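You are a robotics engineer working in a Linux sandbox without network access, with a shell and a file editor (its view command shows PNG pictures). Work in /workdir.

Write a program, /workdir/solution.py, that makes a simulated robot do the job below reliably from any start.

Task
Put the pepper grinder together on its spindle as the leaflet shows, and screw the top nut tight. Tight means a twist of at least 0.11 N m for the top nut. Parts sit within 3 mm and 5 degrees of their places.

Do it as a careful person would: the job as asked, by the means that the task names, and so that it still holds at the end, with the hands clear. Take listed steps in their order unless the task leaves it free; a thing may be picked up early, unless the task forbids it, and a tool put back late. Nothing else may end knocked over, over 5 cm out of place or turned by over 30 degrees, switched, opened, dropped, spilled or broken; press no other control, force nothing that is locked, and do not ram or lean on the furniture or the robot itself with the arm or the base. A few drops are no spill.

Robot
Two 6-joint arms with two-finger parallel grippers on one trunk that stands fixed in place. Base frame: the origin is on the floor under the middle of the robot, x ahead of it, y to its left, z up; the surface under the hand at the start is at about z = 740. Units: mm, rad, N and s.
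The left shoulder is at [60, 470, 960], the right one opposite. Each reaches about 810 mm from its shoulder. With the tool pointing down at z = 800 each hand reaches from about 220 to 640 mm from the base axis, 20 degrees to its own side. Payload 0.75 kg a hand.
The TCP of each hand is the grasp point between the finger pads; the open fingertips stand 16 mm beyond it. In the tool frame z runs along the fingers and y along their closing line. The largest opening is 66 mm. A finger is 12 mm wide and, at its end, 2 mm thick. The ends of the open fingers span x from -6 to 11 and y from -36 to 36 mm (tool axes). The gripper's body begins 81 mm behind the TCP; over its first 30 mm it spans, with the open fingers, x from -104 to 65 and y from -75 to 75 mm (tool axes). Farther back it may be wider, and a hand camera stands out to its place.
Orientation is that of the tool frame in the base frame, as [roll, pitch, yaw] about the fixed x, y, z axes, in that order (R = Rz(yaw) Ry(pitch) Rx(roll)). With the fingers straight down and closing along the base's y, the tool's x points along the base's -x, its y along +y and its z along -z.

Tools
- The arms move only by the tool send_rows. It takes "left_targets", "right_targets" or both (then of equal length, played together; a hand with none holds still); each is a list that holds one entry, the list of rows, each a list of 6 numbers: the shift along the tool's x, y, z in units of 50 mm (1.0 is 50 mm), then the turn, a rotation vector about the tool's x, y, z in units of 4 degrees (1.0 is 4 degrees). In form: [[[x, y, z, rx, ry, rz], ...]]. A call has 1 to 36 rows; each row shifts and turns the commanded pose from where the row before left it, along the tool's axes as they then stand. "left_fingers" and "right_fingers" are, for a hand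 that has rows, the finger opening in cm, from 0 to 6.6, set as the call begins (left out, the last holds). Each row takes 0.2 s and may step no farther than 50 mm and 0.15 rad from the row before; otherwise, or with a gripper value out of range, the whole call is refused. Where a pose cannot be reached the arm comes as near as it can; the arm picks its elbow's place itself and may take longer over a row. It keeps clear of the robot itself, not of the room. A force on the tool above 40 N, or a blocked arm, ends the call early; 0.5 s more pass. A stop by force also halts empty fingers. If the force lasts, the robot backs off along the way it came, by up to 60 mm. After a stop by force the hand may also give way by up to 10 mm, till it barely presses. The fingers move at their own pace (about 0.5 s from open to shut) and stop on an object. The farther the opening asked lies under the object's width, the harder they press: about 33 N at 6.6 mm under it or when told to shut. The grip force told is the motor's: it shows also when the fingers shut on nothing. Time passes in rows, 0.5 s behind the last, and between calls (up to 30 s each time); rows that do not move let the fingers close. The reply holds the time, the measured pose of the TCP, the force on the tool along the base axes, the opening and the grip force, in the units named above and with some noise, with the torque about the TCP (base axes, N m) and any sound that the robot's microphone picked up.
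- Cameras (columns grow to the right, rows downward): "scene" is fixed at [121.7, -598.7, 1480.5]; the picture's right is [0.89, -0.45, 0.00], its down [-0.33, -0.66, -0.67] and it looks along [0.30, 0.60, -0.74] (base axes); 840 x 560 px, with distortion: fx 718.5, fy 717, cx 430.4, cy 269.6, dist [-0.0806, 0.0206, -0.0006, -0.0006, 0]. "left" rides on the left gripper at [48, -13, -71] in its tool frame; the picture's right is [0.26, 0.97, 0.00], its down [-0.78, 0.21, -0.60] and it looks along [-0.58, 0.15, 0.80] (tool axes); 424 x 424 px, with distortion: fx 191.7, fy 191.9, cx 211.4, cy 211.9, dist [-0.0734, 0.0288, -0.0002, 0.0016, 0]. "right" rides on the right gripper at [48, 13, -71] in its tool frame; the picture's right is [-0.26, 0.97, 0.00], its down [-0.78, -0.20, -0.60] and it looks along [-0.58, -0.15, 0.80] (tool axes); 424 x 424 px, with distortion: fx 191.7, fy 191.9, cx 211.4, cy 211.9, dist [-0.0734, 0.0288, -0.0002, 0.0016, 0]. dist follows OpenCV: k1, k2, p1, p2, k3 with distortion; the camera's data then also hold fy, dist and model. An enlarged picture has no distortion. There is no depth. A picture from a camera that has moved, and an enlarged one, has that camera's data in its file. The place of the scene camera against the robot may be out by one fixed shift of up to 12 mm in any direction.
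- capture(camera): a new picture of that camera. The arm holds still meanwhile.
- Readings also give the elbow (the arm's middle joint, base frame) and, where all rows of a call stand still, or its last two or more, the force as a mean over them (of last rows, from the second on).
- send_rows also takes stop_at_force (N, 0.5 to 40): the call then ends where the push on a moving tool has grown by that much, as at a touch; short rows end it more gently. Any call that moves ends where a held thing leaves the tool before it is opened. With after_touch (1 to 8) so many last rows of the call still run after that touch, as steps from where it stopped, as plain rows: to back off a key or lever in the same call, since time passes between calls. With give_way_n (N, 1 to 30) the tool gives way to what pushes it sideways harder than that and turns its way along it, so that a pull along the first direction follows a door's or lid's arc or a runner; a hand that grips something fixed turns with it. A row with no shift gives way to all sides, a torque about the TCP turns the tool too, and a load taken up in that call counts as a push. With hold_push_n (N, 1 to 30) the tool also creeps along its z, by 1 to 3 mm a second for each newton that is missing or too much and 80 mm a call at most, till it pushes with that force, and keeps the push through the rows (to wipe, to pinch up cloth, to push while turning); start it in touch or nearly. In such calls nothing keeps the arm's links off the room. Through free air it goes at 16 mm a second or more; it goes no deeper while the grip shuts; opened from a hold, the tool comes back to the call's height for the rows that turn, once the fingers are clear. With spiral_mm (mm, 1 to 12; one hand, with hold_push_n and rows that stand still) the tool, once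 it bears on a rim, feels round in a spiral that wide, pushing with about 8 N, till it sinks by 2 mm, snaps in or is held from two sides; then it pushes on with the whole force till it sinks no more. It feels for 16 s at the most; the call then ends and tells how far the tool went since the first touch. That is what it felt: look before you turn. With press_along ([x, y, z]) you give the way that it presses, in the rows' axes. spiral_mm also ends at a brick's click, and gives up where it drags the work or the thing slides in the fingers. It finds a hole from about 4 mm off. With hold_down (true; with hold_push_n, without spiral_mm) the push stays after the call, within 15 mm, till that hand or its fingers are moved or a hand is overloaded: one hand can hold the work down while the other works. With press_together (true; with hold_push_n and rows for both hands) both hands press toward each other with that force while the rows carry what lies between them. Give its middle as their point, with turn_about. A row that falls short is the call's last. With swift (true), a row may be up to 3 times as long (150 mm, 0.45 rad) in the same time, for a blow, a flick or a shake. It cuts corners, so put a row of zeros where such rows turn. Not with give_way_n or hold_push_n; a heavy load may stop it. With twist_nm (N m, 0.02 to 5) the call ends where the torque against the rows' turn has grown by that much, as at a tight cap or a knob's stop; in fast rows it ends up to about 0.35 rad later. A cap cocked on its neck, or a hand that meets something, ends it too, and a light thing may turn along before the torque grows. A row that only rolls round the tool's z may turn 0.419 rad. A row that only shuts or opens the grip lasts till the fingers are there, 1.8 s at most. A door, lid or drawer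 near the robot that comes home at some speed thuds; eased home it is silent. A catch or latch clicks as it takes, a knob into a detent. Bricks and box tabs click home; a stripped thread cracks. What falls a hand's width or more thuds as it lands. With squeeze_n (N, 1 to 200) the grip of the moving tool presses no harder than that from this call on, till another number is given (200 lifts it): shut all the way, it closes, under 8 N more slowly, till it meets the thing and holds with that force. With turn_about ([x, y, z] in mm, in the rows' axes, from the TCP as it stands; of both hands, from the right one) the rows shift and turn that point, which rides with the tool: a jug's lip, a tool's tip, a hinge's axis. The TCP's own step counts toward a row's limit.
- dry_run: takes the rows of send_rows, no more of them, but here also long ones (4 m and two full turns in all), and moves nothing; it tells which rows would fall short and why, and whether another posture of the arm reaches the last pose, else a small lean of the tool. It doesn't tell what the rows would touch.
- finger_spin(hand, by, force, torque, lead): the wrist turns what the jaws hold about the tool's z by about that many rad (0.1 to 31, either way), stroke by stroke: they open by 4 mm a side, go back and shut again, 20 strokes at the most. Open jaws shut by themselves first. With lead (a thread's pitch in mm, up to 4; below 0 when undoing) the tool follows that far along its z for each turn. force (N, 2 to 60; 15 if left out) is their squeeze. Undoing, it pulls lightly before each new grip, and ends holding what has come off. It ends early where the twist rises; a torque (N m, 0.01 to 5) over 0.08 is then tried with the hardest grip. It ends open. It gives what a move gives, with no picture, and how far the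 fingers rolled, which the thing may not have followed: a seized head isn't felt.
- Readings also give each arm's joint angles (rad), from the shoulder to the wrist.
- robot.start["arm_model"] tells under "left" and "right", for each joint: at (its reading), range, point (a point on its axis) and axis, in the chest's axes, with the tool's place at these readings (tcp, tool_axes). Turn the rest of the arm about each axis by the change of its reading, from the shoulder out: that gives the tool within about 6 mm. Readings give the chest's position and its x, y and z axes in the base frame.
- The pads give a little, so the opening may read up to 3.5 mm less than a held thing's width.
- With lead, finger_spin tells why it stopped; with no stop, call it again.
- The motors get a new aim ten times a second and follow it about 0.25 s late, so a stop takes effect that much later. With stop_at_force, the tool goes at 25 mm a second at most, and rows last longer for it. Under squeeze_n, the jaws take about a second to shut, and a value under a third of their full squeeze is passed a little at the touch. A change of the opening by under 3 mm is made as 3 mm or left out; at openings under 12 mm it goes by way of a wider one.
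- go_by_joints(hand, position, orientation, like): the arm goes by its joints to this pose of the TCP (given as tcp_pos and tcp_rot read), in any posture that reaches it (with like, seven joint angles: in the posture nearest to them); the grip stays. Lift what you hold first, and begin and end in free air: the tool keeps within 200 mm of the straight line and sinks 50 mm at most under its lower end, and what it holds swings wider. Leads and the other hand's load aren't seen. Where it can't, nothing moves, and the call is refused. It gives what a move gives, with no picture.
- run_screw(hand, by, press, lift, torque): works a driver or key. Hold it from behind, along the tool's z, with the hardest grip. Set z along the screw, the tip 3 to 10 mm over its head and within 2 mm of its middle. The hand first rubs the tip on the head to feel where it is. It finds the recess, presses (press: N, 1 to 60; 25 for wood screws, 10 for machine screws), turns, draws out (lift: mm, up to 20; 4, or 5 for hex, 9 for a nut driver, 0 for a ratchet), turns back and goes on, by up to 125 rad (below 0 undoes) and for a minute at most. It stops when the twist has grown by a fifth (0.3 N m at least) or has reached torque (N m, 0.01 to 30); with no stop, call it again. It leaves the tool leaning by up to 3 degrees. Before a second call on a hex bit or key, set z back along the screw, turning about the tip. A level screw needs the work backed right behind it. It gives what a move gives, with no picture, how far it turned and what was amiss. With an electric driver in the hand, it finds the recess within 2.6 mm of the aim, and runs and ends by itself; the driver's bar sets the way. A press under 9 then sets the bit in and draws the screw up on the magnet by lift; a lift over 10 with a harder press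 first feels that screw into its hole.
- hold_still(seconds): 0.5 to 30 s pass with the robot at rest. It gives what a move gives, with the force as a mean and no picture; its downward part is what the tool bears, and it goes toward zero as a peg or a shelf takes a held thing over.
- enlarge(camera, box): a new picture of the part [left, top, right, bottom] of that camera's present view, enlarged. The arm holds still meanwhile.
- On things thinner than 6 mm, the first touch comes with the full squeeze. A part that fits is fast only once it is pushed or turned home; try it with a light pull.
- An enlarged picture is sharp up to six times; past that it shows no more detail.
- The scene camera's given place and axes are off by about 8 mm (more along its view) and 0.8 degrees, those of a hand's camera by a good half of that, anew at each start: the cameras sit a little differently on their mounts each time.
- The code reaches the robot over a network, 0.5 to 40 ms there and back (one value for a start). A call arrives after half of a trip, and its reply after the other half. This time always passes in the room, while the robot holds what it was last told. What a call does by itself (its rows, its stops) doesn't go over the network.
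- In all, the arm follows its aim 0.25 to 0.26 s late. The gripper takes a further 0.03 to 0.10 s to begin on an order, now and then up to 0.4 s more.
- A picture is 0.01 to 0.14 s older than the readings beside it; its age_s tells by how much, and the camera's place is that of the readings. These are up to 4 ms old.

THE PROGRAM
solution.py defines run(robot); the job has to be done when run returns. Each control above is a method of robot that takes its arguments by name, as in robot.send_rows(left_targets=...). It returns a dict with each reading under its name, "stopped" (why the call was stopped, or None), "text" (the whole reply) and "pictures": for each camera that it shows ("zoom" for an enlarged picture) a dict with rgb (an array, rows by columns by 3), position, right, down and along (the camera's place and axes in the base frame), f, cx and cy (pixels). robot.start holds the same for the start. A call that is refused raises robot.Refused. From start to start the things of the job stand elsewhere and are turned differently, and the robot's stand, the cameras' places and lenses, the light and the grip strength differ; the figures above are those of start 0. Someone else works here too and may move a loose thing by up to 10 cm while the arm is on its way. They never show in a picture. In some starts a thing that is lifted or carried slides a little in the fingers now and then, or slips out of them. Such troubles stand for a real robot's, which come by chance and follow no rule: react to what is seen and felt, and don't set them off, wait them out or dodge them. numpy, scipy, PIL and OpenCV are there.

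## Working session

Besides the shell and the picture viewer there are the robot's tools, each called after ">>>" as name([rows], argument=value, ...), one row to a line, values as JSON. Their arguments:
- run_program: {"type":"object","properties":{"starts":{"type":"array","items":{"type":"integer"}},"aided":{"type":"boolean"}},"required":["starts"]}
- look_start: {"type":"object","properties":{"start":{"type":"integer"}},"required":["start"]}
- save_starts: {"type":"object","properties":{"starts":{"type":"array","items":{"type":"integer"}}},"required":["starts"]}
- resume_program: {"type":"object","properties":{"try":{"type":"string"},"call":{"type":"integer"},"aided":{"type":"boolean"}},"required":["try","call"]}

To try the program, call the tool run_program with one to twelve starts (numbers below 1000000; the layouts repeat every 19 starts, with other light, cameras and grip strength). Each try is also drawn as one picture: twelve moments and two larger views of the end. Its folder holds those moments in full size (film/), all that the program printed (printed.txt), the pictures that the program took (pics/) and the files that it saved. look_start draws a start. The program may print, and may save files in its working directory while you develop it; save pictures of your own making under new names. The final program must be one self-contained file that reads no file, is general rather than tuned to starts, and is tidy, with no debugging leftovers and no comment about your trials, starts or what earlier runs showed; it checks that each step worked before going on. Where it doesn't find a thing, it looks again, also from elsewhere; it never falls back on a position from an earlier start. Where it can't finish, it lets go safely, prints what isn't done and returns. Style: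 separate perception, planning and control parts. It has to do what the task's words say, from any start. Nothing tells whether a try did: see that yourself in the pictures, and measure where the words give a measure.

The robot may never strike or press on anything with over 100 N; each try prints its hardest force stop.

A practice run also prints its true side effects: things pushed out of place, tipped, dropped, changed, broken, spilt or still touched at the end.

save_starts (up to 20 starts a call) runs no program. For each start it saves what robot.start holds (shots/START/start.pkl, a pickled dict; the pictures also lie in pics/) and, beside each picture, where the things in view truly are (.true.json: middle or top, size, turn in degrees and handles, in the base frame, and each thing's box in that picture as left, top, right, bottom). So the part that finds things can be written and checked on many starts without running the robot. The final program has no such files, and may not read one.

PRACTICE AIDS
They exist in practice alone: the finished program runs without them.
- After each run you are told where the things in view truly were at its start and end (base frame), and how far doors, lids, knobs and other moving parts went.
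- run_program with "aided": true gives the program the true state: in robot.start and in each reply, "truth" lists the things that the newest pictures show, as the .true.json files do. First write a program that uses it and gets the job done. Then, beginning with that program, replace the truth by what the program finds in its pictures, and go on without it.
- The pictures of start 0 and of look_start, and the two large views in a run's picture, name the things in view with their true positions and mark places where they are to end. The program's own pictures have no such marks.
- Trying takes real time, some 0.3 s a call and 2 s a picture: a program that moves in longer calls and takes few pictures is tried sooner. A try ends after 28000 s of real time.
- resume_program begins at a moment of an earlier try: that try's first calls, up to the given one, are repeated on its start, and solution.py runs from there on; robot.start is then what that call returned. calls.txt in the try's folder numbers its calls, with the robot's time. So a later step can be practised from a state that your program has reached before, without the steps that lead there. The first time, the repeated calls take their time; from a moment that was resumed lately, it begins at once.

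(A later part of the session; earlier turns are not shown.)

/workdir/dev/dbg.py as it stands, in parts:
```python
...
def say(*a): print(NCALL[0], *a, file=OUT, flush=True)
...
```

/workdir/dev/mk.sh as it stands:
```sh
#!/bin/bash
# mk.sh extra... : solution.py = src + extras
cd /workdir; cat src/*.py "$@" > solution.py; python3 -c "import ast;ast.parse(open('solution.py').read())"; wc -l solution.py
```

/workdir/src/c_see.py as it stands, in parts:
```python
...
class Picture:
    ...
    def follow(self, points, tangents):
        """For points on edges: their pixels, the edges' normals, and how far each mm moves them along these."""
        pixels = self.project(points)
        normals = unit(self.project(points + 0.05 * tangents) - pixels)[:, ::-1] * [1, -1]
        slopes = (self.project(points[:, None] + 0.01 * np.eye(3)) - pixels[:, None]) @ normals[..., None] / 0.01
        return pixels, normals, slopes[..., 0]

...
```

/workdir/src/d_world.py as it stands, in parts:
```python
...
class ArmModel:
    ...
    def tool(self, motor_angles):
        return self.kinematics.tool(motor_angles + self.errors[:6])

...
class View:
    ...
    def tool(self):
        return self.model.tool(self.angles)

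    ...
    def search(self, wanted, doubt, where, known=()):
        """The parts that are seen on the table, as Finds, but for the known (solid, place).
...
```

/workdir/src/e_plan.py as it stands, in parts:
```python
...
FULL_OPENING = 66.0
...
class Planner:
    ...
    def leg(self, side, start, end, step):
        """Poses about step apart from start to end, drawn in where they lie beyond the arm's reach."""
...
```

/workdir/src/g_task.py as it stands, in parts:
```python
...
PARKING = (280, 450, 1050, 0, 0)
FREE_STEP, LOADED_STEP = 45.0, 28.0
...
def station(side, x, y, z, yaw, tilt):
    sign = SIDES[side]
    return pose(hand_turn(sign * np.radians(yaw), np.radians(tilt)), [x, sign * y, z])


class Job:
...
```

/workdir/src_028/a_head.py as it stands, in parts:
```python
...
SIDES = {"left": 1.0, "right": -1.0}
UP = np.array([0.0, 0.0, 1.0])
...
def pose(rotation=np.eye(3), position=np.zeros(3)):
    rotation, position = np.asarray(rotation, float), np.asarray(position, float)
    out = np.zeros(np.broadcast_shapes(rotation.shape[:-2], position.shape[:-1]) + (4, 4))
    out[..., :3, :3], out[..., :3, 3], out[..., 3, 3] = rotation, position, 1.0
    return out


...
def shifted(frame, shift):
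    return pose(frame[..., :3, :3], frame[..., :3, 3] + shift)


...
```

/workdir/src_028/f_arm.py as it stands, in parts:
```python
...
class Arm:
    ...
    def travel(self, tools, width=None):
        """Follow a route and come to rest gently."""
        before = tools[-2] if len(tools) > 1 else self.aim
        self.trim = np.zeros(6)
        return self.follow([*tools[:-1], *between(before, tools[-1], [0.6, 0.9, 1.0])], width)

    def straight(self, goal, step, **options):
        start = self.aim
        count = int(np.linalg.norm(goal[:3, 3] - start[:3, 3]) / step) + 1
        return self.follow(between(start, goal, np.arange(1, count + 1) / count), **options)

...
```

```bash
cd /workdir && awk '$1>=740 && $1<=793' runs/030_start6/out.txt | cut -c1-200; echo; awk '$1>=440 && $1<=496' runs/030_start12/out.txt | cut -c1-170
```

```text
740     ROLL (np.float64(-1.3920781450441195), 0.2) {} q5 -1.40 [320.21  45.96 919.2 ] F [-0.1, 1.1, 2.0] T [-0.14, 0.03, 0.07] op 20.1 32.7
741     ROLL (np.float64(-1.092078145044124), 0.2) {} q5 -1.10 [320.21  45.95 919.21] F [4.4, -6.0, 4.2] T [0.23, 0.18, 0.02] op 20.1 33.3
742     ROLL (np.float64(-0.7920781450441277), 0.2) {} q5 -0.80 [320.31  45.76 919.2 ] F [0.8, -1.7, 1.0] T [-0.39, -0.17, 0.07] op 20.1 33.4
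743     ROLL (np.float64(-0.4920781450441291), 0.2) {} q5 -0.50 [320.21  45.85 919.1 ] F [0.3, 0.2, 1.2] T [-0.04, 0.06, -0.01] op 20.1 32.7
744     ROLL (np.float64(-0.192078145044128), 0.2) {} q5 -0.20 [320.11  45.85 919.11] F [-2.4, 3.4, 0.2] T [-0.03, 0.05, 0.04] op 20.1 33.6
745     ROLL (np.float64(0.10792185495587553), 0.2) {} q5 0.10 [320.1   45.85 919.02] F [2.5, -3.2, 2.3] T [0.24, 0.28, 0.01] op 20.1 33.3
746     ROLL (np.float64(0.40792185495588024), 0.2) {} q5 0.40 [320.21  45.86 919.  ] F [-5.0, 8.2, 0.0] T [-0.09, 0.06, 0.06] op 20.1 33.1
747     ROLL (np.float64(0.7079218549558847), 0.2) {} q5 0.70 [320.11  45.85 919.01] F [0.1, 0.9, 0.7] T [-0.14, 0.05, 0.07] op 20.1 33.0
748     ROLL (np.float64(1.0079218549558868), 0.2) {} q5 1.00 [320.01  45.85 918.9 ] F [1.8, -1.8, 2.7] T [0.08, 0.22, 0.06] op 20.1 33.0
749     ROLL (np.float64(1.3079218549558862), 0.2) {} q5 1.30 [319.91  45.85 918.9 ] F [3.1, -4.2, 2.2] T [0.25, 0.23, 0.05] op 20.1 32.7
750     ROLL (np.float64(1.6079218549558825), 0.2) {} q5 1.60 [319.91  45.85 918.9 ] F [2.2, -1.6, 2.9] T [0.19, 0.18, 0.08] op 20.1 33.6
751     ROLL (np.float64(1.9079218549558772), 0.2) {} q5 1.89 [320.01  45.85 918.8 ] F [-2.7, 3.0, 0.2] T [-0.04, 0.11, 0.15] op 20.1 32.7
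752     ROLL (np.float64(2.2079218549558712), 0.2) {} q5 2.18 [320.01  45.96 918.79] F [0.8, -1.4, 1.1] T [0.08, 0.15, 0.25] op 20.1 32.9
753     ROLL (np.float64(2.5079218549558675), 0.2) {} q5 2.49 [320.1   45.76 918.7 ] F [3.2, -3.9, 2.4] T [0.2, 0.22, 0.13] op 19.0 32.6
754     ROLL (2.6, 0.2) {} q5 2.57 [320.4   45.86 918.4 ] F [2.0, -4.8, 2.6] T [0.25, 0.18, 0.27] op 19.0 33.3
754   STROKE (np.float64(0.006541086996094236), np.False_) False
755       l let_go rows 2 [320.11  46.15 917.7 ] miss [-0.45  0.11 -1.11] [-0.1  0.   0.3] F [ 2. -6.  1.] op 41.1
756       l let_go rows 3 [318.08  49.23 937.85] miss [ -2.48   3.18 -12.96] [1.1 0.7 0.4] F [ 2. -1. -6.] op 41.1
757     ROLL (-2.6, 0.41) {} q5 -2.59 [319.43  46.08 944.22] F [8.2, -14.6, 1.2] T [0.18, 0.22, -0.01] op 41.1 0.1
759     locate sight_nut head 0.59 [321.15  45.51 874.2 ] d [ 0.38 -0.42  0.39] tilt 0.0
759       true ('foot', 318, 46, 823, 32, 0) ('nut', 318, 46, 907, 179, 0)
760     locate sight_nut nut 0.67 [320.32  45.67 907.46] d [-0.83  0.16 -0.75] tilt 0.1
760   GAP -0.7 rel 147.0
761       l take rows 3 [320.53  44.85 930.24] miss [ 0.2  -0.82  3.78] [-0.6 -0.1  0.3] F [ 2. -4.  4.] op 41.1
762       l settle rows 5 [320.41  45.95 920.11] miss [0.09 0.28 1.65] [-0.1 -0.  -0.1] F [ 1. -2.  4.] op 41.1
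763       l settle rows 5 [320.59  45.24 918.4 ] miss [ 0.27 -0.43 -0.05] [-0.1 -0.  -0.1] F [ 1. -2.  5.] op 41.1
764       l take rows 2 [320.39  45.23 918.12] miss [ 0.07 -0.45 -0.33] [ 0.  -0.1 -0. ] F [-0.  1.  6.] op 19.7
765     ROLL (np.float64(-2.290784877442341), 0.2) {} q5 -2.32 [320.29  45.33 918.02] F [-5.7, 7.8, 0.9] T [-0.28, -0.12, 0.23] op 20.1 32.9
766     ROLL (np.float64(-1.99078487744234), 0.2) {} q5 -2.01 [319.89  45.04 917.8 ] F [-6.4, 11.0, 2.5] T [-0.18, -0.03, 0.16] op 19.0 33.4
767     ROLL (np.float64(-1.6907848774423426), 0.2) {} q5 -1.72 [319.69  44.95 917.48] F [0.2, -1.3, 6.3] T [0.28, 0.05, 0.3] op 19.4 32.9
768     ROLL (np.float64(-1.3907848774423481), 0.2) {} q5 -1.41 [317.46  43.76 917.25] F [-6.5, 8.7, 3.1] T [-0.36, -0.04, 0.16] op 19.0 32.6
769     ROLL (np.float64(-1.090784877442355), 0.2) {} q5 -1.12 [315.85  43.65 917.36] F [-2.0, 1.1, 6.9] T [-0.27, -0.04, 0.22] op 18.0 33.6
770    STOPPED send_rows stopped in row 2 (left hand): the held thing left the tool; the commanded pose is now the measured one
770     ROLL (np.float64(-0.7907848774423603), 0.2) {} q5 -0.80 [311.6   41.66 917.63] F [0.2, -1.2, 1.1] T [0.09, -0.06, -0.05] op 0.0 19.1
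770   STROKE (np.float64(-0.7409418562872361), np.False_) False
771       l let_go rows 2 [311.1   41.37 917.61] miss [-0.5  -0.29 -0.02] [ 0.   0.1 -0.1] F [ 1. -2.  1.] op 40.8
772       l let_go rows 3 [310.43  42.61 938.57] miss [ -1.17   0.95 -11.06] [1.1 0.7 0. ] F [ 0. -1. -7.] op 40.8
773     ROLL (-2.6, 0.41) {} q5 -2.60 [311.02  41.89 940.01] F [5.2, -9.0, -2.3] T [0.09, 0.16, -0.02] op 40.8 0.1
775     locate sight_nut head 0.58 [325.44  43.24 874.66] d [ 4.29 -2.28  0.46] tilt 0.1
775       true ('foot', 321, 44, 824, 33, 1) ('nut', 323, 43, 907, 163, 1)
776     locate sight_nut nut 0.63 [325.16  42.93 907.34] d [-0.26 -0.31 -0.58] tilt 0.2
776   GAP -1.3 rel 130.0
777       l take rows 3 [324.28  41.31 933.95] miss [-0.87 -1.62  7.61] [-0.6 -0.3  0. ] F [ 0. -2.  4.] op 40.8
778       l settle rows 5 [326.17  42.92 918.3 ] miss [ 1.01 -0.01 -0.04] [-0.2 -0.   0.1] F [ 2. -3.  7.] op 40.8
779       l settle rows 5 [325.67  43.4  917.71] miss [ 0.52  0.47 -0.63] [ 0.  -0.1  0.1] F [ 3. -3.  4.] op 40.8
780       l take rows 2 [325.47  43.29 917.52] miss [ 0.32  0.36 -0.82] [ 0.2 -0.2  0.1] F [-3.  6.  4.] op 19.0
781     ROLL (np.float64(-2.2728709622170515), 0.2) {} q5 -2.31 [325.46  42.9  917.41] F [3.2, -6.5, 7.5] T [0.28, 0.09, 0.31] op 19.0 32.6
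782     ROLL (np.float64(-1.9728709622170515), 0.2) {} q5 -2.01 [324.95  42.5  917.41] F [-2.1, 0.9, 4.6] T [-0.01, 0.02, 0.31] op 19.7 33.2
782   STROKE (np.float64(-1.3194174470077087), np.False_) True
783       l let_go rows 2 [325.36  43.18 916.13] miss [ 0.21  0.25 -2.21] [ 0.3 -0.2  0. ] F [-2.  2.  2.] op 40.5
784       l let_go rows 3 [323.23  46.17 932.31] miss [ -1.93   3.24 -18.03] [1.9 0.8 0.1] F [-1.  1. -5.] op 40.5
785     ROLL (-2.6, 0.41) {} q5 -2.60 [323.83  45.87 933.99] F [0.8, -2.9, -3.7] T [0.1, 0.16, 0.01] op 40.5 0.1
787     locate sight_nut head 0.61 [325.37  44.17 874.4 ] d [-0.06  0.93 -0.26] tilt 0.0
787       true ('foot', 321, 45, 824, 33, 1) ('nut', 323, 45, 907, 144, 1)
788     locate sight_nut nut 0.60 [325.07  44.23 907.44] d [-0.28  0.06  0.36] tilt 0.2
788   GAP -1.0 rel 111.0
789       r withdraw rows 2 [325.73  42.82 816.98] miss [5.47 1.39 1.43] [ 0.5  1.1 -1.4] F [ 4.  5. -1.] op 65.6
790       r withdraw rows 5 [341.88 -18.69 826.49] miss [ 5.51  0.51 -6.07] [ 0.2  2.  -1.8] F [  7.   8. -10.] op 65.6
791       r withdraw rows 35 [ 281.42 -448.42 1051.49] miss [1.42 1.58 1.49] [ 1.2  1.2 -0.7] F [9. 1. 3.] op 65.6
792       l  rows 3 [325.02  44.14 946.95] miss [ -0.13   1.21 -13.05] [ 1.3  0.6 -0. ] F [ 0.  1. -7.] op 40.5
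793       l go rows 17 [ 277.98  449.   1046.04] miss [-2.02 -1.   -3.96] [-1.   0.2  0. ] F [ 4. -1. -2.] op 40.5
793 PRINT The grinder is together and its top nut is tight.
793 CPU 47.77080458 MB 353

440       r let_go rows 4 [267.86 -35.31 800.97] miss [ -0.32  -5.39 -16.96] [-1.3  0.4 -0.3] F [ 0.  0. -7.] op 40.6
442     locate look_at nut 0.65 [268.13 -30.1  753.15] d [-0.63 -0.22  3.15] tilt 0.1
443       r go rows 14 [ 280.41 -445.7  1044.09] miss [ 0.41  4.3  -5.91] [0.8 0.9 0.1] F [ 1.  0. -6.] op 40.6
444       l go rows 18 [268.17 -31.56 815.29] miss [ 0.05 -1.46  4.13] [-0.1 -0.3  0.2] F [ 1. -2.  4.] op 40.6
446     locate look_at nut 0.53 [266.19 -30.91 751.31] d [-1.94 -0.81 -1.84] tilt 0.1
447       l take rows 4 [267.68 -31.17 770.98] miss [ 1.5  -0.28  0.66] [-0.  -0.3  0.1] F [ 1. -4.  3.] op 40.6
448       l settle rows 5 [266.3  -30.32 761.48] miss [ 0.11  0.57 -0.83] [ 0.  -0.   0.2] F [ 1. -2.  5.] op 40.6
449       l take rows 2 [266.01 -30.21 760.48] miss [-0.18  0.68 -1.83] [ 0.1  0.2 -0.2] F [-3.  7.  5.] op 19.8
450       l pick rows 6 [262.93 -22.87 779.02] miss [ -3.26   8.02 -23.3 ] [ 2.4  1.2 -0.4] F [ 0. -1. -7.] op 19.8
452     locate measure_hold nut 0.54 [263.21 -23.37 768.55] d [ 0.29 -0.75 -0.99] tilt 0.8
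452     locate measure_hold nut 0.48 [261.2  -22.17 772.15] d [-0.84  0.07  2.17] tilt 2.7
452     locate measure_hold nut 0.56 [262.3  -22.8  770.16] d [-0.51 -0.02  1.54] tilt 2.2
452     locate measure_hold nut 0.52 [262.67 -22.98 769.58] d [-0.73  0.14  2.1 ] tilt 2.0
452     hold [-1.49 -0.29 12.12] [0.47 0.68]
452 PRINT Setback: the top nut does not sit well in the fingers
452 SNAP nut
452 SETDOWN nut left tilt -0 yaw -20 at [268. -29. 760.] lean 0
453       l go rows 7 [266.28 -25.74 788.99] miss [ -1.67   3.08 -11.15] [ 1.5  0.4 -0.5] F [ 3. -5. -3.] op 19.8
455     locate measure_hold nut 0.76 [267.28 -25.9  779.59] d [-0.36 -0.09  0.85] tilt 0.4
455     hold [-1.16 -0.46 11.27] [0.34 0.31]
456       l set_down rows 3 [270.36 -34.34 783.8 ] miss [ 2.05 -5.66 14.52] [-1.3 -0.8  0.3] F [ 1. -2.  4.] op 19.8
457       l settle rows 5 [269.13 -28.26 762.77] miss [0.82 0.43 0.49] [-0.1  0.1  0.3] F [ 1. -2.  4.] op 19.8
458       l set_down rows 3 [269.03 -28.45 760.27] miss [0.71 0.24 2.99] [-0.1  0.1  0.1] F [-2.  4. 10.] op 19.8
459       l let_go rows 2 [268.83 -28.13 756.87] miss [ 0.52  0.56 -0.41] [-0.2 -0.1  0.1] F [ 2. -4.  5.] op 41.0
460       l let_go rows 4 [266.67 -21.08 792.93] miss [ -1.65   7.61 -21.36] [1.8 0.9 0.2] F [ 0. -1. -7.] op 41.0
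462     locate look_at nut 0.56 [269.58 -29.12 751.25] d [-0.33  0.13  1.25] tilt 0.1
463       l go rows 3 [269.13 -23.51 796.61] miss [ -0.45   5.63 -12.64] [2.  0.4 0.2] F [-2.  3. -5.] op 41.0
465     locate look_at nut 0.54 [269.8  -28.95 751.09] d [ 0.22  0.16 -0.16] tilt 0.0
466       l take rows 3 [272.88 -36.28 787.74] miss [ 3.08 -7.34 17.65] [-1.9 -0.9 -0.1] F [ 0. -2.  4.] op 41.0
467       l settle rows 5 [269.32 -29.15 760.77] miss [-0.47 -0.21 -1.32] [ 0.1  0.1 -0.1] F [ 0. -0.  5.] op 41.0
468       l settle rows 5 [269.13 -28.45 759.97] miss [-0.67  0.5  -2.12] [ 0.2  0.1 -0.1] F [ 2. -6.  2.] op 41.0
469       l settle rows 5 [268.84 -28.34 759.68] miss [-0.96  0.6  -2.41] [0.2 0.2 0. ] F [ 2. -5.  2.] op 41.0
470       l settle rows 5 [268.95 -27.54 759.09] miss [-0.84  1.4  -3.  ] [0.  0.2 0. ] F [ 3. -7. -0.] op 41.0
471       l settle rows 5 [268.36 -26.54 760.08] miss [-1.44  2.4  -2.01] [0.3 0.3 0. ] F [-1.  1.  1.] op 41.0
472       l settle rows 5 [269.45 -27.06 761.07] miss [-0.35  1.89 -1.02] [ 0.2  0.1 -0. ] F [-2.  2.  1.] op 41.0
473       l settle rows 5 [269.44 -27.16 762.66] miss [-0.36  1.78  0.57] [ 0.5  0.1 -0. ] F [-5. 11.  2.] op 41.0
474       l settle rows 5 [271.12 -30.98 763.89] miss [ 1.32 -2.03  1.8 ] [-0.5 -0.3  0.2] F [-2.  5.  3.] op 41.0
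475       l take rows 3 [268.44 -24.99 793.25] miss [ -1.36   3.96 -15.84] [1.3 0.4 0.3] F [ 1.  1. -8.] op 41.0
475 PRINT Setback: the fingers did not get hold of the top nut
475 SNAP nut
476       l find rows 10 [270.47 -27.44 944.14] miss [  0.67   1.51 -15.86] [1.7 0.4 0.2] F [-0.  2. -7.] op 41.0
477       l go rows 10 [239.18  22.17 950.23] miss [-0.62 -0.82 -9.77] [1.4 0.1 0.1] F [  6. -14.   0.] op 65.9
480   CAND nut 0.59 [270. -30. 750.] lean 0 head 0; ([276.0, -24.0, 750.0], 0)
481     locate locate_threaded nut 0.13 [306.55  99.39 906.59] d [-1.69  1.2  -0.41] tilt 0.0
481     locate locate_threaded nut 0.16 [307.2   99.53 905.87] d [ 0.65  0.14 -0.73] tilt 0.8
481     locate locate_threaded nut 0.15 [306.58  99.31 907.43] d [ 1.5   0.09 -0.6 ] tilt 2.4
481     locate locate_threaded nut 0.13 [309.    99.89 903.9 ] d [ 1.96 -0.06 -1.58] tilt 1.7
482     locate locate_threaded nut 0.08 [312.15  99.54 917.81] d [ 1.84  0.64 -0.81] tilt 0.8
482 SEAT nut 0.16 [-0.96  1.44 -1.13] ([276.0, -24.0, 750.0], 0) ([310.0, 104.0, 823.0], 0)
483       l find rows 3 [239.08  22.37 950.43] miss [-0.72 -0.62 -9.57] [1.4 0.1 0.1] F [  4. -12.  -1.] op 65.9
484       l go rows 3 [239.39  22.46 950.63] miss [-0.61  0.18 -9.37] [ 1.4  0.1 -0.1] F [ 2. -6. -3.] op 65.9
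486   CAND nut 0.63 [270. -30. 750.] lean 0 head 0; ([276.0, -24.0, 750.0], 0)
486 FOUND nut [  0.     0.     1.   269.93 -29.63 740.  ] ([276.0, -24.0, 750.0], 0)
487       l go rows 17 [269.95 -31.55 811.36] miss [ 0.02 -1.92  3.36] [ 0.  -0.8 -0.2] F [-2.  2.  3.] op 41.0
489     locate look_at nut 0.54 [269.62 -28.98 751.35] d [-0.31  0.65  1.35] tilt 0.1
490       l take rows 4 [270.33 -28.61 769.88] miss [ 0.71  0.37 -0.48] [0.2 0.2 0.2] F [-0.  2.  4.] op 41.0
491       l settle rows 5 [270.24 -28.87 763.29] miss [0.62 0.1  0.93] [-0.1  0.1  0.3] F [ 2. -3.  4.] op 41.0
492       l take rows 2 [270.34 -28.87 763.08] miss [0.72 0.1  0.73] [-0.1  0.1  0.3] F [ 0. -0.  6.] op 19.4
493       l pick rows 6 [267.67 -21.94 783.14] miss [ -1.94   7.03 -19.21] [1.8 0.9 0.3] F [ 2. -6. -8.] op 19.4
495     locate measure_hold nut 0.65 [267.57 -22.05 771.33] d [ 0.62 -0.44 -0.06] tilt 0.5
495     hold [ 0.16 -0.56 13.77] [0.31 0.49]
495 PICKED nut left tilt 0 yaw 10 grip at [ 0.16 -0.56 13.77] axis [ 0.01  0.01 -1.  ] ([273.0, -18.0, 770.0], 1)
496       l go rows 22 [338.69 122.69 954.91] miss [-0.69 -1.32  3.79] [-0.1 -0.4  0.2] F [ 1. -2.  4.] op 19.4
```

```bash
cd /workdir && cat > dev/t_twist.py <<'E'
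import re,glob,sys,numpy as np
for f in sorted(glob.glob('runs/02[4-9]*/out.txt')+glob.glob('runs/03*/out.txt')):
    rows=[];rel=[]
    for l in open(f):
        m=re.match(r'(\d+) +ROLL \((?:np.float64\()?([-\d.e]+)\)?, 0.2\) \{\} q5 ([-\d.]+) .* T \[(.*)\] op ([\d.]+) ([\d.]+)',l)
        if m: rows.append((int(m[1]),float(m[2]),float(m[3]),float(m[4].split(',')[2]),float(m[5]),float(m[6])))
        m=re.match(r'(\d+) +GAP ([-\d.]+) rel (.*)',l)
        if m: rel.append((m[2],m[3]))
    if len(rows)<10: continue
    R=np.array(rows); 
    print(f[5:-8],'free %.3f sd %.3f'%(np.mean(R[:-14,3]),np.std(R[:-14,3])),'grip %.0f'%np.median(R[:,5]),'last',' '.join('%.2f(%.1f)'%(t,o) for t,o in R[-7:,3:5]),rel[-3:])
E
python3 dev/t_twist.py
```

```text
024_start1 free 0.040 sd 0.032 grip 33 last 0.07(19.1) 0.07(19.1) 0.08(19.1) 0.11(19.1) 0.19(19.1) 0.34(19.1) 0.37(19.1) [('0.4', '46.0'), ('-0.4', '110.0'), ('-1.0', '203.0')]
024_start11 free 0.033 sd 0.025 grip 27 last 0.02(19.1) 0.07(19.1) 0.06(19.1) 0.11(19.1) 0.19(19.1) 0.31(19.1) 0.25(19.4) [('1.0', '357.0'), ('0.1', '60.0'), ('-0.6', '133.0')]
024_start4 free 0.028 sd 0.032 grip 30 last 0.04(19.6) -0.02(19.6) 0.05(19.6) 0.10(19.4) 0.22(19.0) 0.26(19.0) 0.34(19.4) [('0.8', '254.0'), ('0.0', '317.0'), ('-0.5', '45.0')]
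025_start7 free 0.042 sd 0.030 grip 28 last 0.04(19.3) 0.12(19.3) 0.06(19.3) 0.09(19.2) 0.13(19.1) 0.25(19.1) 0.29(19.1) [('0.4', '192.0'), ('-0.5', '256.0'), ('-1.0', '357.0')]
028_start0 free 0.027 sd 0.022 grip 33 last 0.13(19.8) 0.07(19.8) 0.10(19.8) 0.16(19.8) 0.10(19.6) 0.22(19.1) 0.29(19.1) [('0.5', '197.0'), ('-0.4', '261.0'), ('-0.9', '358.0')]
028_start14 free 0.029 sd 0.024 grip 33 last 0.04(19.9) 0.06(19.9) 0.12(19.9) 0.17(19.9) 0.18(19.0) 0.33(19.2) 0.33(19.2) [('0.9', '328.0'), ('0.1', '31.0'), ('-0.6', '121.0')]
028_start3 free 0.036 sd 0.023 grip 33 last 0.04(19.4) -0.02(19.4) 0.06(19.4) 0.13(19.4) 0.17(19.4) 0.19(19.1) 0.26(19.1) [('0.3', '315.0'), ('-0.4', '17.0'), ('-0.8', '173.0')]
028_start5 free 0.043 sd 0.028 grip 33 last -0.01(19.7) 0.05(19.7) 0.05(19.7) 0.07(19.7) 0.15(19.7) 0.26(19.7) 0.31(19.7) [('0.3', '127.0'), ('-0.5', '193.0'), ('-0.7', '299.0')]
028_start9 free 0.011 sd 0.023 grip 32 last 0.07(19.5) 0.06(19.5) 0.18(19.5) 0.17(19.5) 0.12(19.5) 0.25(19.0) 0.35(19.2) [('-0.8', '163.0'), ('-0.9', '227.0'), ('-1.0', '197.0')]
030_start10 free 0.042 sd 0.020 grip 26 last 0.04(19.2) 0.04(19.2) 0.07(19.2) 0.10(19.2) 0.18(19.2) 0.30(19.2) 0.25(19.8) [('0.6', '78.0'), ('-0.2', '143.0'), ('-1.1', '239.0')]
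030_start12 free 0.014 sd 0.026 grip 26 last 0.05(19.4) 0.02(19.4) 0.04(19.4) 0.06(19.4) 0.17(19.2) 0.21(19.2) 0.28(19.4) [('0.8', '26.0'), ('0.1', '89.0'), ('-0.4', '195.0')]
030_start13 free 0.045 sd 0.025 grip 32 last 0.06(19.7) 0.04(19.7) 0.05(19.2) 0.13(19.2) 0.19(19.0) 0.29(19.2) 0.27(19.2) [('0.7', '242.0'), ('-0.2', '305.0'), ('-0.7', '28.0')]
030_start2 free 0.028 sd 0.037 grip 32 last 0.08(19.8) -0.02(19.8) 0.04(19.8) 0.09(19.8) 0.18(19.1) 0.25(19.1) 0.30(19.1) [('0.7', '102.0'), ('-0.2', '164.0'), ('-0.6', '270.0')]
030_start6 free 0.035 sd 0.027 grip 33 last 0.16(19.0) 0.30(19.4) 0.16(19.0) 0.22(18.0) -0.05(0.0) 0.31(19.0) 0.31(19.7) [('-0.7', '147.0'), ('-1.3', '130.0'), ('-1.0', '111.0')]
030_start8 free 0.013 sd 0.024 grip 32 last 0.02(18.9) 0.02(18.9) 0.03(18.9) 0.05(18.9) 0.13(18.9) 0.21(19.2) 0.28(19.2) [('0.8', '332.0'), ('-0.1', '40.0'), ('-0.4', '114.0')]
```

```bash
cd /workdir && cat > dev/t_settle.py <<'E'
import re,glob,sys,numpy as np,collections
H=collections.defaultdict(list)
for f in sorted(sum([glob.glob('runs/%s*/out.txt'%p) for p in sys.argv[1:]],[])):
    run=[];prev=''
    for l in open(f):
        m=re.match(r'(\d+) +([lr]) (\w*) rows (\d+) \[(.*?)\] miss \[(.*?)\]',l)
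        if not m: continue
        if m[3]=='settle': run.append(np.array(m[6].split(),float))
        else:
            if run: H[m[3]].append(run); run=[]
for k,v in H.items():
    print(k,len(v),np.bincount([len(r) for r in v])[1:])
    for r in v:
        if len(r)>=6: print('    ',' '.join('(%.1f %.1f)'%(np.hypot(*x[:2]),x[2]) for x in r))
E
python3 dev/t_settle.py 028 030
```

```text
take 201 [55 37 36 30 16 13  4 10]
     (5.2 2.8) (1.7 -0.8) (2.8 -1.1) (2.9 -1.5) (1.8 -1.1) (1.6 0.2)
     (4.8 2.5) (2.5 -0.8) (2.7 -0.5) (1.4 -1.3) (2.8 2.0) (1.0 0.6) (0.2 -0.1)
     (1.4 -3.6) (1.4 1.6) (0.6 -2.0) (1.8 1.2) (1.9 2.7) (1.7 4.6) (2.1 9.7) (1.0 2.1)
     (0.8 -0.5) (1.7 -4.8) (0.9 0.2) (1.3 -0.3) (0.2 6.1) (2.9 9.9) (1.5 3.5) (1.6 0.7)
     (0.9 1.1) (0.6 -2.0) (0.9 -1.0) (1.2 -1.7) (1.5 2.6) (1.5 -3.1) (0.7 -0.8)
     (0.3 -1.8) (2.6 1.1) (1.4 0.6) (1.7 1.1) (1.8 -0.9) (0.3 0.5)
     (0.9 1.9) (1.2 -0.5) (0.4 2.7) (0.1 2.9) (0.6 4.3) (0.3 1.0)
     (1.5 3.4) (0.9 -0.9) (0.6 2.4) (1.2 -0.8) (1.1 -0.4) (0.5 0.9)
     (0.5 2.0) (1.5 -3.9) (1.2 -1.3) (1.0 0.5) (1.0 0.4) (0.4 0.8)
     (0.5 -1.5) (2.5 -2.9) (1.7 -0.3) (1.3 0.6) (1.4 -1.1) (1.6 0.5) (1.6 0.7) (1.9 0.7)
     (0.2 -4.0) (0.9 -1.3) (0.5 1.7) (1.9 -1.2) (1.1 5.2) (2.0 6.5) (1.4 -0.6) (1.2 5.1)
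     (2.2 -6.0) (1.1 -0.4) (0.9 -3.1) (1.7 1.1) (1.3 -4.0) (0.4 1.3)
     (1.7 4.8) (1.2 -1.0) (1.8 -2.6) (0.5 2.7) (1.1 3.3) (1.8 -1.6) (1.4 6.0) (0.9 -0.8)
     (0.5 -1.3) (0.8 -2.1) (1.1 -2.4) (1.6 -3.0) (2.8 -2.0) (1.9 -1.0) (1.8 0.6) (2.4 1.8)
     (1.3 0.1) (2.0 -0.5) (0.9 0.2) (2.2 -1.6) (2.1 -1.3) (1.7 0.2) (1.0 1.1)
     (0.7 1.4) (0.5 2.2) (0.9 4.1) (0.7 3.2) (0.7 1.6) (0.4 1.2)
     (1.7 -0.3) (3.1 -2.8) (2.4 -2.5) (1.2 -1.5) (2.5 -0.2) (0.4 -0.5)
     (3.8 4.1) (0.8 0.5) (2.8 -2.6) (1.0 -1.2) (1.3 -1.3) (1.0 -0.9)
     (1.4 0.1) (1.6 -0.6) (1.6 -0.1) (2.4 1.4) (1.7 -0.9) (1.9 -0.7) (1.2 -1.9) (1.3 0.8)
     (4.9 1.9) (3.2 0.5) (1.8 -0.4) (2.5 -1.6) (2.8 -1.1) (0.8 0.6)
     (2.7 -0.3) (3.3 -2.7) (2.0 -2.6) (1.2 0.1) (1.2 -0.9) (1.0 0.5)
     (1.2 -1.4) (3.5 -2.4) (2.0 0.5) (2.9 1.8) (1.4 -1.1) (1.3 -0.7) (1.3 -0.3) (0.8 0.6)
     (1.4 0.4) (1.2 -1.2) (1.2 -2.0) (1.1 -0.8) (1.0 -0.2) (0.6 0.6)
     (1.7 -0.4) (1.0 -1.3) (1.6 -1.3) (0.7 -1.4) (1.6 -0.8) (1.8 0.1) (0.7 -0.2)
     (1.4 2.1) (1.6 -0.1) (1.4 0.9) (1.2 -1.4) (1.6 -1.0) (0.7 1.1)
     (2.4 -6.1) (2.0 -4.6) (0.3 -3.1) (0.2 1.7) (1.0 3.0) (1.3 2.5) (1.6 2.0) (1.3 0.2)
     (4.0 -5.9) (1.3 -0.3) (2.2 1.4) (2.6 0.4) (1.8 -3.0) (1.1 -1.9) (0.4 -2.2) (0.7 -1.7)
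set_down 19 [10  3  2  3  0  1]
     (1.8 0.7) (0.9 -3.3) (1.2 -2.4) (2.4 -2.4) (2.1 2.3) (1.4 0.7)
enter 96 [21 13 17  9  6  8  7 13  1  0  0  0  0  0  0  1]
     (1.8 -2.4) (0.6 1.4) (0.7 3.6) (0.9 1.1) (0.2 2.7) (0.2 0.9)
     (2.9 -1.9) (0.8 0.7) (1.8 5.5) (0.7 0.7) (1.0 2.4) (0.7 2.9) (0.8 0.8)
     (0.8 -0.3) (2.0 -1.9) (2.2 3.0) (1.1 -2.2) (1.7 6.4) (0.2 2.4) (0.3 0.7)
     (2.5 -4.0) (0.4 1.7) (0.3 2.9) (1.1 3.8) (0.6 2.7) (1.0 4.2) (0.3 0.3)
     (1.5 4.2) (0.6 2.5) (0.3 6.1) (0.7 3.5) (0.4 5.3) (0.5 1.2)
     (0.6 3.6) (1.4 0.6) (1.4 0.5) (0.7 3.6) (2.3 4.4) (1.7 -0.5) (1.3 2.0) (0.4 0.2)
     (2.5 2.8) (1.1 -0.6) (1.6 -3.4) (0.9 3.3) (0.9 3.3) (1.0 -0.6) (2.7 5.4) (1.1 0.8)
     (0.6 0.7) (0.9 0.0) (1.0 2.2) (1.2 3.3) (1.4 1.6) (0.7 1.4)
     (0.5 1.2) (1.4 -7.9) (0.4 -1.8) (0.7 -3.4) (0.5 -2.1) (0.6 -5.2) (1.1 -8.3) (0.5 -2.5)
     (0.9 4.0) (1.2 1.2) (0.2 2.4) (1.0 0.9) (1.0 0.9) (1.2 0.7) (0.8 0.2)
     (0.7 2.5) (0.9 -2.9) (0.5 2.1) (0.6 0.7) (0.8 1.2) (0.7 4.3) (0.7 4.2) (1.5 2.5) (0.2 1.1)
     (0.5 2.9) (0.4 4.9) (0.6 4.7) (0.2 4.1) (0.3 5.2) (0.5 4.8) (0.8 3.3) (0.2 0.3)
     (1.4 -1.1) (0.3 1.5) (0.3 2.7) (0.6 1.6) (0.5 2.0) (0.1 1.3)
     (0.6 2.6) (0.9 1.3) (1.1 1.1) (1.2 0.5) (0.8 0.0) (0.7 -2.0) (1.0 1.7) (1.1 -1.4)
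     (0.7 1.7) (0.5 0.9) (0.8 2.3) (1.7 1.0) (0.7 2.1) (0.5 1.0)
     (1.8 3.7) (1.3 -1.2) (0.9 -0.4) (1.2 -0.7) (0.2 1.8) (0.9 4.0) (1.6 4.9) (0.5 1.0)
     (0.9 -2.3) (0.8 2.3) (0.5 3.7) (1.5 5.2) (1.0 3.0) (0.2 1.2)
     (2.1 -1.2) (1.7 2.6) (0.4 1.9) (0.8 -1.0) (1.5 5.6) (0.4 2.1) (1.1 -1.4) (0.7 3.7)
     (1.9 -1.4) (1.7 2.4) (1.4 3.6) (1.2 7.9) (0.8 3.0) (1.2 6.5) (0.7 2.6) (0.5 0.8)
     (0.8 0.5) (0.9 -1.2) (2.0 -1.7) (1.6 -1.5) (0.5 -1.6) (1.3 -2.3) (1.2 -1.0) (1.4 3.5)
     (0.6 -1.9) (0.7 -2.5) (0.7 -2.0) (1.3 1.8) (0.9 0.8) (1.6 1.6) (0.8 1.8) (0.3 1.3)
     (1.3 4.9) (0.6 1.0) (0.9 3.9) (0.8 -3.2) (0.6 3.2) (1.4 1.2) (1.3 0.5) (0.6 1.9) (0.6 -2.6) (0.7 -4.2) (0.9 -4.2) (1.8 4.1) (0.7 2.9) (1.1 -2.5) (0.9 3.8) (1.3 3.5)
     (1.3 -2.1) (0.7 -1.1) (1.2 3.6) (2.0 3.2) (0.5 3.5) (0.7 3.0) (0.4 0.5)
     (1.1 3.5) (0.6 4.6) (1.3 4.4) (1.1 4.1) (1.1 1.5) (1.2 0.0) (0.5 -0.8)
     (1.6 4.5) (0.6 -0.9) (0.3 1.3) (0.5 2.0) (0.5 1.9) (1.0 2.8) (1.7 -0.7) (0.6 0.8)
     (1.8 2.5) (1.4 4.8) (1.8 5.7) (1.3 2.9) (0.7 1.6) (0.6 1.4)
     (1.8 -9.7) (0.8 -0.8) (1.4 2.4) (0.7 -3.8) (1.0 5.9) (0.7 2.6) (0.6 6.8) (0.5 3.5)
     (1.3 -8.4) (1.6 6.7) (1.4 4.1) (0.9 -0.1) (0.5 2.9) (1.1 4.1) (0.9 3.6) (0.5 1.9)
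     (0.9 -0.1) (1.4 1.0) (1.1 1.4) (1.5 2.5) (1.0 -0.2) (1.6 -1.7) (0.3 1.0)
     (0.9 -2.7) (0.9 -1.4) (1.1 1.1) (1.3 0.1) (0.7 -3.8) (0.5 0.2)
lower 21 [1 3 9 3 1 0 1 3]
     (1.1 -0.2) (1.5 -3.0) (0.9 -0.7) (2.1 0.4) (0.5 -3.8) (0.9 -3.3) (0.4 -2.4) (0.8 -3.2)
     (1.3 -3.3) (0.4 -3.3) (0.9 -2.3) (0.9 -0.3) (0.9 -0.5) (0.7 -2.2) (0.6 -0.4)
     (0.8 -3.3) (1.0 -2.4) (0.7 -2.2) (1.9 -2.1) (1.5 -0.2) (0.9 2.1) (0.8 1.5) (0.2 -0.3)
     (2.5 -4.7) (1.4 -6.3) (3.8 -7.2) (2.3 -4.7) (1.7 -1.0) (1.1 -0.2) (1.4 2.1) (0.4 -1.1)
steady 13 [3 3 2 1 2 1 1]
     (1.0 -1.0) (1.3 -0.1) (2.2 0.1) (2.0 -4.4) (1.5 -3.8) (0.7 -2.1) (0.1 0.2)
     (0.1 -2.5) (1.0 1.8) (0.8 1.4) (1.9 1.3) (1.6 -1.6) (0.1 0.6)
go 1 [0 0 0 0 0 0 0 1]
     (1.3 2.1) (1.2 0.6) (1.3 -4.2) (1.3 2.2) (2.3 4.5) (1.0 3.2) (1.6 4.1) (1.9 0.8)
```

```bash
cd /workdir && cat > dev/x_settle.py <<'E'


PROFILES = {
 'A14': [14, 14, 8.4, 3.5, 0],
 'B22': [22, 22, 13.2, 5.5, 0],
 'C30': [30, 30, 18, 7.5, 0],
 'D30slow': [30, 30, 21, 13, 7, 3, 1, 0],
 'E30even': [30, 30, 30, 20, 10, 0],
 'F22fast': [22, 22, 22, 0],
 'G30ramp': [30, 30, 24, 18, 12, 6, 0],
}
def experiment(robot):
    j = Job(robot); rng = np.random.default_rng(1); res = {}
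    for arm in j.arms.values():
        start = arm.aim
        arm.straight(pose(start[:3, :3], [min(start[0, 3], 300), start[1, 3] + 30 * SIDES[arm.side], 1045]), FREE_STEP)
        arm.travel(j.planner.leg(arm.side, arm.aim, station(arm.side, *PARKING), FREE_STEP), FULL_OPENING)
    for side, where in (('left', (270, -30, 945, -20, 0)), ('left', (370, -30, 945, -70, 30)), ('right', (340, 100, 945, -20, 20)), ('right', (480, 150, 945, -60, 30)), ('left', (320, 50, 990, -50, 35))):
        for a in j.arms.values():
            if a.side != side: a.travel(j.planner.leg(a.side, a.aim, station(a.side, *PARKING), FREE_STEP))
        arm = j.arms[side]; goal = station(side, *where)
        arm.travel(j.planner.leg(side, arm.aim, shifted(goal, 30 * UP), FREE_STEP)); arm.straight(goal, 10)
        for name, prof in PROFILES.items():
            M = []
            for k in range(8):
                g = shifted(goal, rng.uniform(-1.5, 1.5, 3))
                arm.follow([shifted(g, h * UP) for h in prof])
                M.append(arm.tool[:3, 3] - g[:3, 3])
            M = np.array(M[1:]); say('PROF', side, where, name, 'mean', M.mean(0), 'sd', M.std(0))
E
dev/mk.sh dev/dbg.py dev/x_settle.py
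```

```text
2194 solution.py
```

>>> run_program(starts=[8,12], aided=true)

```text
start 8: the program ran to its end; ended at 508 s after 299 calls; force stops 0; side effects: none; picture: runs/031_start8/film.png
truly, at the start (base frame, mm): pepper grinder foot middle [479.0, -49.0, 823.0], turned -157.0 degrees; cone burr middle [585.0, 183.0, 749.0], turned -98.0 degrees; ring burr middle [395.0, -37.0, 748.0], turned -1.0 degrees; spindle bush middle [360.0, 209.0, 752.0], turned 137.0 degrees; pepper grinder barrel middle [490.0, 92.0, 787.0], turned -8.0 degrees; spindle guide middle [581.0, 28.0, 747.0], turned -109.0 degrees; pepper grinder head middle [490.0, 226.0, 756.0], turned 40.0 degrees; brass collar middle [486.0, -237.0, 744.0], turned 26.0 degrees; top nut middle [454.0, -126.0, 750.0], turned -88.0 degrees; leaflet middle [716.0, 360.0, 873.0], turned 90.0 degrees; leaflet middle [724.0, -65.0, 873.0], turned -90.0 degrees
truly, at the end (base frame, mm): pepper grinder foot middle [479.0, -49.0, 823.0], turned -157.0 degrees; cone burr middle [585.0, 183.0, 749.0], turned -98.0 degrees; ring burr middle [395.0, -37.0, 748.0], turned -1.0 degrees; spindle bush middle [360.0, 209.0, 752.0], turned 137.0 degrees; pepper grinder barrel middle [490.0, 92.0, 787.0], turned -8.0 degrees; spindle guide middle [581.0, 28.0, 747.0], turned -109.0 degrees; pepper grinder head middle [490.0, 226.0, 756.0], turned 40.0 degrees; top nut middle [454.0, -126.0, 750.0], turned -88.0 degrees; leaflet middle [724.0, -65.0, 873.0], turned -90.0 degrees

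start 12: the program ran to its end; ended at 500 s after 299 calls; force stops 0; side effects: none; picture: runs/031_start12/film.png
truly, at the start (base frame, mm): pepper grinder foot middle [310.0, 104.0, 823.0], turned 166.0 degrees; cone burr middle [264.0, -336.0, 749.0], turned 45.0 degrees; ring burr middle [306.0, 24.0, 748.0], turned -128.0 degrees; spindle bush middle [286.0, -44.0, 752.0], turned -12.0 degrees; pepper grinder barrel middle [292.0, 226.0, 787.0], turned -23.0 degrees; spindle guide middle [417.0, -290.0, 747.0], turned -62.0 degrees; pepper grinder head middle [403.0, -19.0, 756.0], turned -15.0 degrees; brass collar middle [384.0, -174.0, 744.0], turned -34.0 degrees; top nut middle [307.0, -163.0, 750.0], turned 102.0 degrees; leaflet middle [574.0, -165.0, 873.0], turned -90.0 degrees; leaflet middle [566.0, 260.0, 873.0], turned 90.0 degrees
truly, at the end (base frame, mm): pepper grinder foot middle [310.0, 104.0, 823.0], turned 166.0 degrees; cone burr middle [264.0, -336.0, 749.0], turned 45.0 degrees; ring burr middle [306.0, 24.0, 748.0], turned -128.0 degrees; spindle bush middle [286.0, -44.0, 752.0], turned -12.0 degrees; pepper grinder barrel middle [292.0, 226.0, 787.0], turned -23.0 degrees; spindle guide middle [417.0, -290.0, 747.0], turned -62.0 degrees; pepper grinder head middle [403.0, -19.0, 756.0], turned -15.0 degrees; brass collar middle [384.0, -174.0, 744.0], turned -34.0 degrees; top nut middle [307.0, -163.0, 750.0], turned 102.0 degrees; leaflet middle [574.0, -165.0, 873.0], turned -90.0 degrees; leaflet middle [566.0, 260.0, 873.0], turned 90.0 degrees
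```

```bash
cd /workdir && grep -h PROF runs/031_start8/out.txt runs/031_start12/out.txt | cut -d' ' -f3- ; python3 - <<'E'
import re,numpy as np,collections
H=collections.defaultdict(list)
for s in (8,12):
    for l in open(f'/workdir/runs/031_start{s}/out.txt'):
        m=re.search(r'\) (\w+) mean \[(.*)\] sd \[(.*)\]',l)
        if m: H[m[1]].append(np.array(m[3].split(),float))
for k,v in H.items():
    v=np.array(v); print(k,'xy %.2f z %.2f'%(np.sqrt((v[:,:2]**2).sum(1).mean()),np.sqrt((v[:,2]**2).mean())))
E
```

```text
left (270, -30, 945, -20, 0) A14 mean [ 1.34 -0.54 -1.47] sd [0.54 0.8  3.83]
left (270, -30, 945, -20, 0) B22 mean [ 0.91 -0.3  -6.05] sd [0.7  0.75 3.1 ]
left (270, -30, 945, -20, 0) C30 mean [-0.02 -0.54 -4.94] sd [0.8  0.79 3.76]
left (270, -30, 945, -20, 0) D30slow mean [ 0.54 -0.36 -4.63] sd [0.49 0.92 4.94]
left (270, -30, 945, -20, 0) E30even mean [ 0.59 -0.83 -6.46] sd [0.96 0.33 3.26]
left (270, -30, 945, -20, 0) F22fast mean [ 0.57 -0.6  -3.37] sd [0.98 1.15 3.51]
left (270, -30, 945, -20, 0) G30ramp mean [ 1.51 -0.36 -8.91] sd [0.68 0.49 3.65]
left (370, -30, 945, -70, 30) A14 mean [ 1.02 -0.3   3.31] sd [0.46 0.39 2.11]
left (370, -30, 945, -70, 30) B22 mean [1.41 0.31 2.37] sd [1.07 0.47 2.03]
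left (370, -30, 945, -70, 30) C30 mean [ 0.21 -0.28  4.54] sd [0.59 0.54 1.12]
left (370, -30, 945, -70, 30) D30slow mean [1.31 0.21 4.93] sd [0.41 0.73 1.06]
left (370, -30, 945, -70, 30) E30even mean [ 1.22 -0.77  3.3 ] sd [0.82 0.86 2.14]
left (370, -30, 945, -70, 30) F22fast mean [ 2.12 -0.15  0.82] sd [1.08 0.91 2.77]
left (370, -30, 945, -70, 30) G30ramp mean [ 1.32 -0.78  2.15] sd [0.83 0.43 1.8 ]
right (340, 100, 945, -20, 20) A14 mean [0.73 1.39 4.54] sd [0.53 0.34 1.01]
right (340, 100, 945, -20, 20) B22 mean [0.3  1.21 4.53] sd [0.71 0.54 1.04]
right (340, 100, 945, -20, 20) C30 mean [0.11 1.5  4.7 ] sd [1.   0.7  0.62]
right (340, 100, 945, -20, 20) D30slow mean [0.12 1.   4.48] sd [0.88 0.39 0.33]
right (340, 100, 945, -20, 20) E30even mean [0.9  1.3  4.98] sd [0.89 0.87 0.66]
right (340, 100, 945, -20, 20) F22fast mean [1.99 1.23 3.85] sd [1.05 0.83 0.5 ]
right (340, 100, 945, -20, 20) G30ramp mean [-0.14  1.34  4.81] sd [0.66 0.87 0.28]
right (480, 150, 945, -60, 30) A14 mean [-1.43 -0.38  2.02] sd [0.44 0.53 1.58]
right (480, 150, 945, -60, 30) B22 mean [-1.89 -1.1   2.68] sd [0.51 0.35 1.2 ]
right (480, 150, 945, -60, 30) C30 mean [-2.16 -0.35  4.44] sd [0.98 0.73 0.56]
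right (480, 150, 945, -60, 30) D30slow mean [-1.47 -0.91  3.7 ] sd [0.71 0.59 0.46]
right (480, 150, 945, -60, 30) E30even mean [-1.95 -0.82  3.69] sd [0.8  0.52 0.59]
right (480, 150, 945, -60, 30) F22fast mean [-3.07 -0.56  3.07] sd [0.78 0.63 1.35]
right (480, 150, 945, -60, 30) G30ramp mean [-1.41 -0.02  2.52] sd [0.62 0.56 0.65]
left (320, 50, 990, -50, 35) A14 mean [ 1.25 -0.25  3.58] sd [0.65 0.39 1.63]
left (320, 50, 990, -50, 35) B22 mean [ 1.12 -0.39  3.94] sd [0.92 0.46 1.29]
left (320, 50, 990, -50, 35) C30 mean [ 1.49 -0.46  5.7 ] sd [0.79 0.62 0.5 ]
left (320, 50, 990, -50, 35) D30slow mean [ 0.93 -0.91  5.22] sd [0.86 0.4  0.68]
left (320, 50, 990, -50, 35) E30even mean [ 1.56 -1.35  6.02] sd [1.08 0.68 0.74]
left (320, 50, 990, -50, 35) F22fast mean [ 2.21 -0.72  6.03] sd [0.84 0.64 1.49]
left (320, 50, 990, -50, 35) G30ramp mean [ 2.72 -2.22  7.64] sd [0.49 0.37 0.84]
left (270, -30, 945, -20, 0) A14 mean [ 1.6  -0.93  0.23] sd [0.68 0.67 3.5 ]
left (270, -30, 945, -20, 0) B22 mean [ 1.77 -0.64 -1.11] sd [0.61 0.65 1.83]
left (270, -30, 945, -20, 0) C30 mean [ 0.87 -0.72 -2.1 ] sd [0.65 0.71 2.5 ]
left (270, -30, 945, -20, 0) D30slow mean [ 1.44 -0.98 -2.29] sd [0.9  0.42 2.57]
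left (270, -30, 945, -20, 0) E30even mean [ 0.58 -0.93 -4.03] sd [0.64 0.85 2.89]
left (270, -30, 945, -20, 0) F22fast mean [ 0.72 -1.7  -2.39] sd [0.6  0.76 1.66]
left (270, -30, 945, -20, 0) G30ramp mean [ 0.78 -1.18 -3.19] sd [0.65 0.41 2.14]
left (370, -30, 945, -70, 30) A14 mean [ 0.46 -0.74  1.9 ] sd [0.52 0.19 2.29]
left (370, -30, 945, -70, 30) B22 mean [ 0.68 -0.59  1.33] sd [0.99 0.57 1.03]
left (370, -30, 945, -70, 30) C30 mean [ 0.69 -0.77  4.37] sd [0.91 0.96 1.46]
left (370, -30, 945, -70, 30) D30slow mean [ 1.59 -0.38  4.22] sd [0.44 0.45 1.06]
left (370, -30, 945, -70, 30) E30even mean [ 0.58 -1.9   2.57] sd [0.94 0.79 2.18]
left (370, -30, 945, -70, 30) F22fast mean [ 1.64 -1.09  1.97] sd [1.21 0.87 2.4 ]
left (370, -30, 945, -70, 30) G30ramp mean [ 1.42 -1.8   1.77] sd [0.93 0.48 1.56]
right (340, 100, 945, -20, 20) A14 mean [-0.09  1.08  4.53] sd [0.54 0.6  0.76]
right (340, 100, 945, -20, 20) B22 mean [0.24 1.37 5.21] sd [0.51 0.31 0.52]
right (340, 100, 945, -20, 20) C30 mean [-0.25  1.4   5.52] sd [0.77 0.67 0.46]
right (340, 100, 945, -20, 20) D30slow mean [-0.48  0.93  5.51] sd [0.67 0.43 0.51]
right (340, 100, 945, -20, 20) E30even mean [-0.12  0.91  6.  ] sd [0.51 0.51 0.59]
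right (340, 100, 945, -20, 20) F22fast mean [0.86 1.   5.17] sd [0.67 0.5  0.91]
right (340, 100, 945, -20, 20) G30ramp mean [-0.34  0.36  5.65] sd [0.58 0.54 0.4 ]
right (480, 150, 945, -60, 30) A14 mean [-2.12  0.3   3.3 ] sd [0.31 0.63 1.62]
right (480, 150, 945, -60, 30) B22 mean [-2.05 -0.98  3.72] sd [0.48 0.71 1.56]
right (480, 150, 945, -60, 30) C30 mean [-1.73 -0.7   5.06] sd [0.38 0.71 0.25]
right (480, 150, 945, -60, 30) D30slow mean [-2.11 -0.4   4.86] sd [0.37 0.43 0.51]
right (480, 150, 945, -60, 30) E30even mean [-1.78 -0.41  4.32] sd [0.55 0.86 0.57]
right (480, 150, 945, -60, 30) F22fast mean [-1.71 -0.89  2.87] sd [0.52 0.61 0.82]
right (480, 150, 945, -60, 30) G30ramp mean [-1.89  0.48  3.67] sd [0.39 0.5  0.22]
left (320, 50, 990, -50, 35) A14 mean [ 1.34 -1.81  3.42] sd [0.8  0.5  0.79]
left (320, 50, 990, -50, 35) B22 mean [ 2.09 -1.47  3.25] sd [0.62 0.72 1.03]
left (320, 50, 990, -50, 35) C30 mean [ 2.17 -1.39  5.2 ] sd [0.71 0.51 0.45]
left (320, 50, 990, -50, 35) D30slow mean [ 1.   -1.76  4.82] sd [0.66 0.45 0.38]
left (320, 50, 990, -50, 35) E30even mean [ 1.87 -1.89  4.64] sd [0.58 0.64 0.75]
left (320, 50, 990, -50, 35) F22fast mean [ 2.17 -3.64  4.34] sd [0.77 0.77 1.  ]
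left (320, 50, 990, -50, 35) G30ramp mean [ 2.11 -2.88  6.08] sd [0.33 0.52 0.41]
A14 xy 0.77 z 2.16
B22 xy 0.94 z 1.62
C30 xy 1.05 z 1.59
D30slow xy 0.86 z 1.86
E30even xy 1.07 z 1.76
F22fast xy 1.18 z 1.88
G30ramp xy 0.83 z 1.59
```

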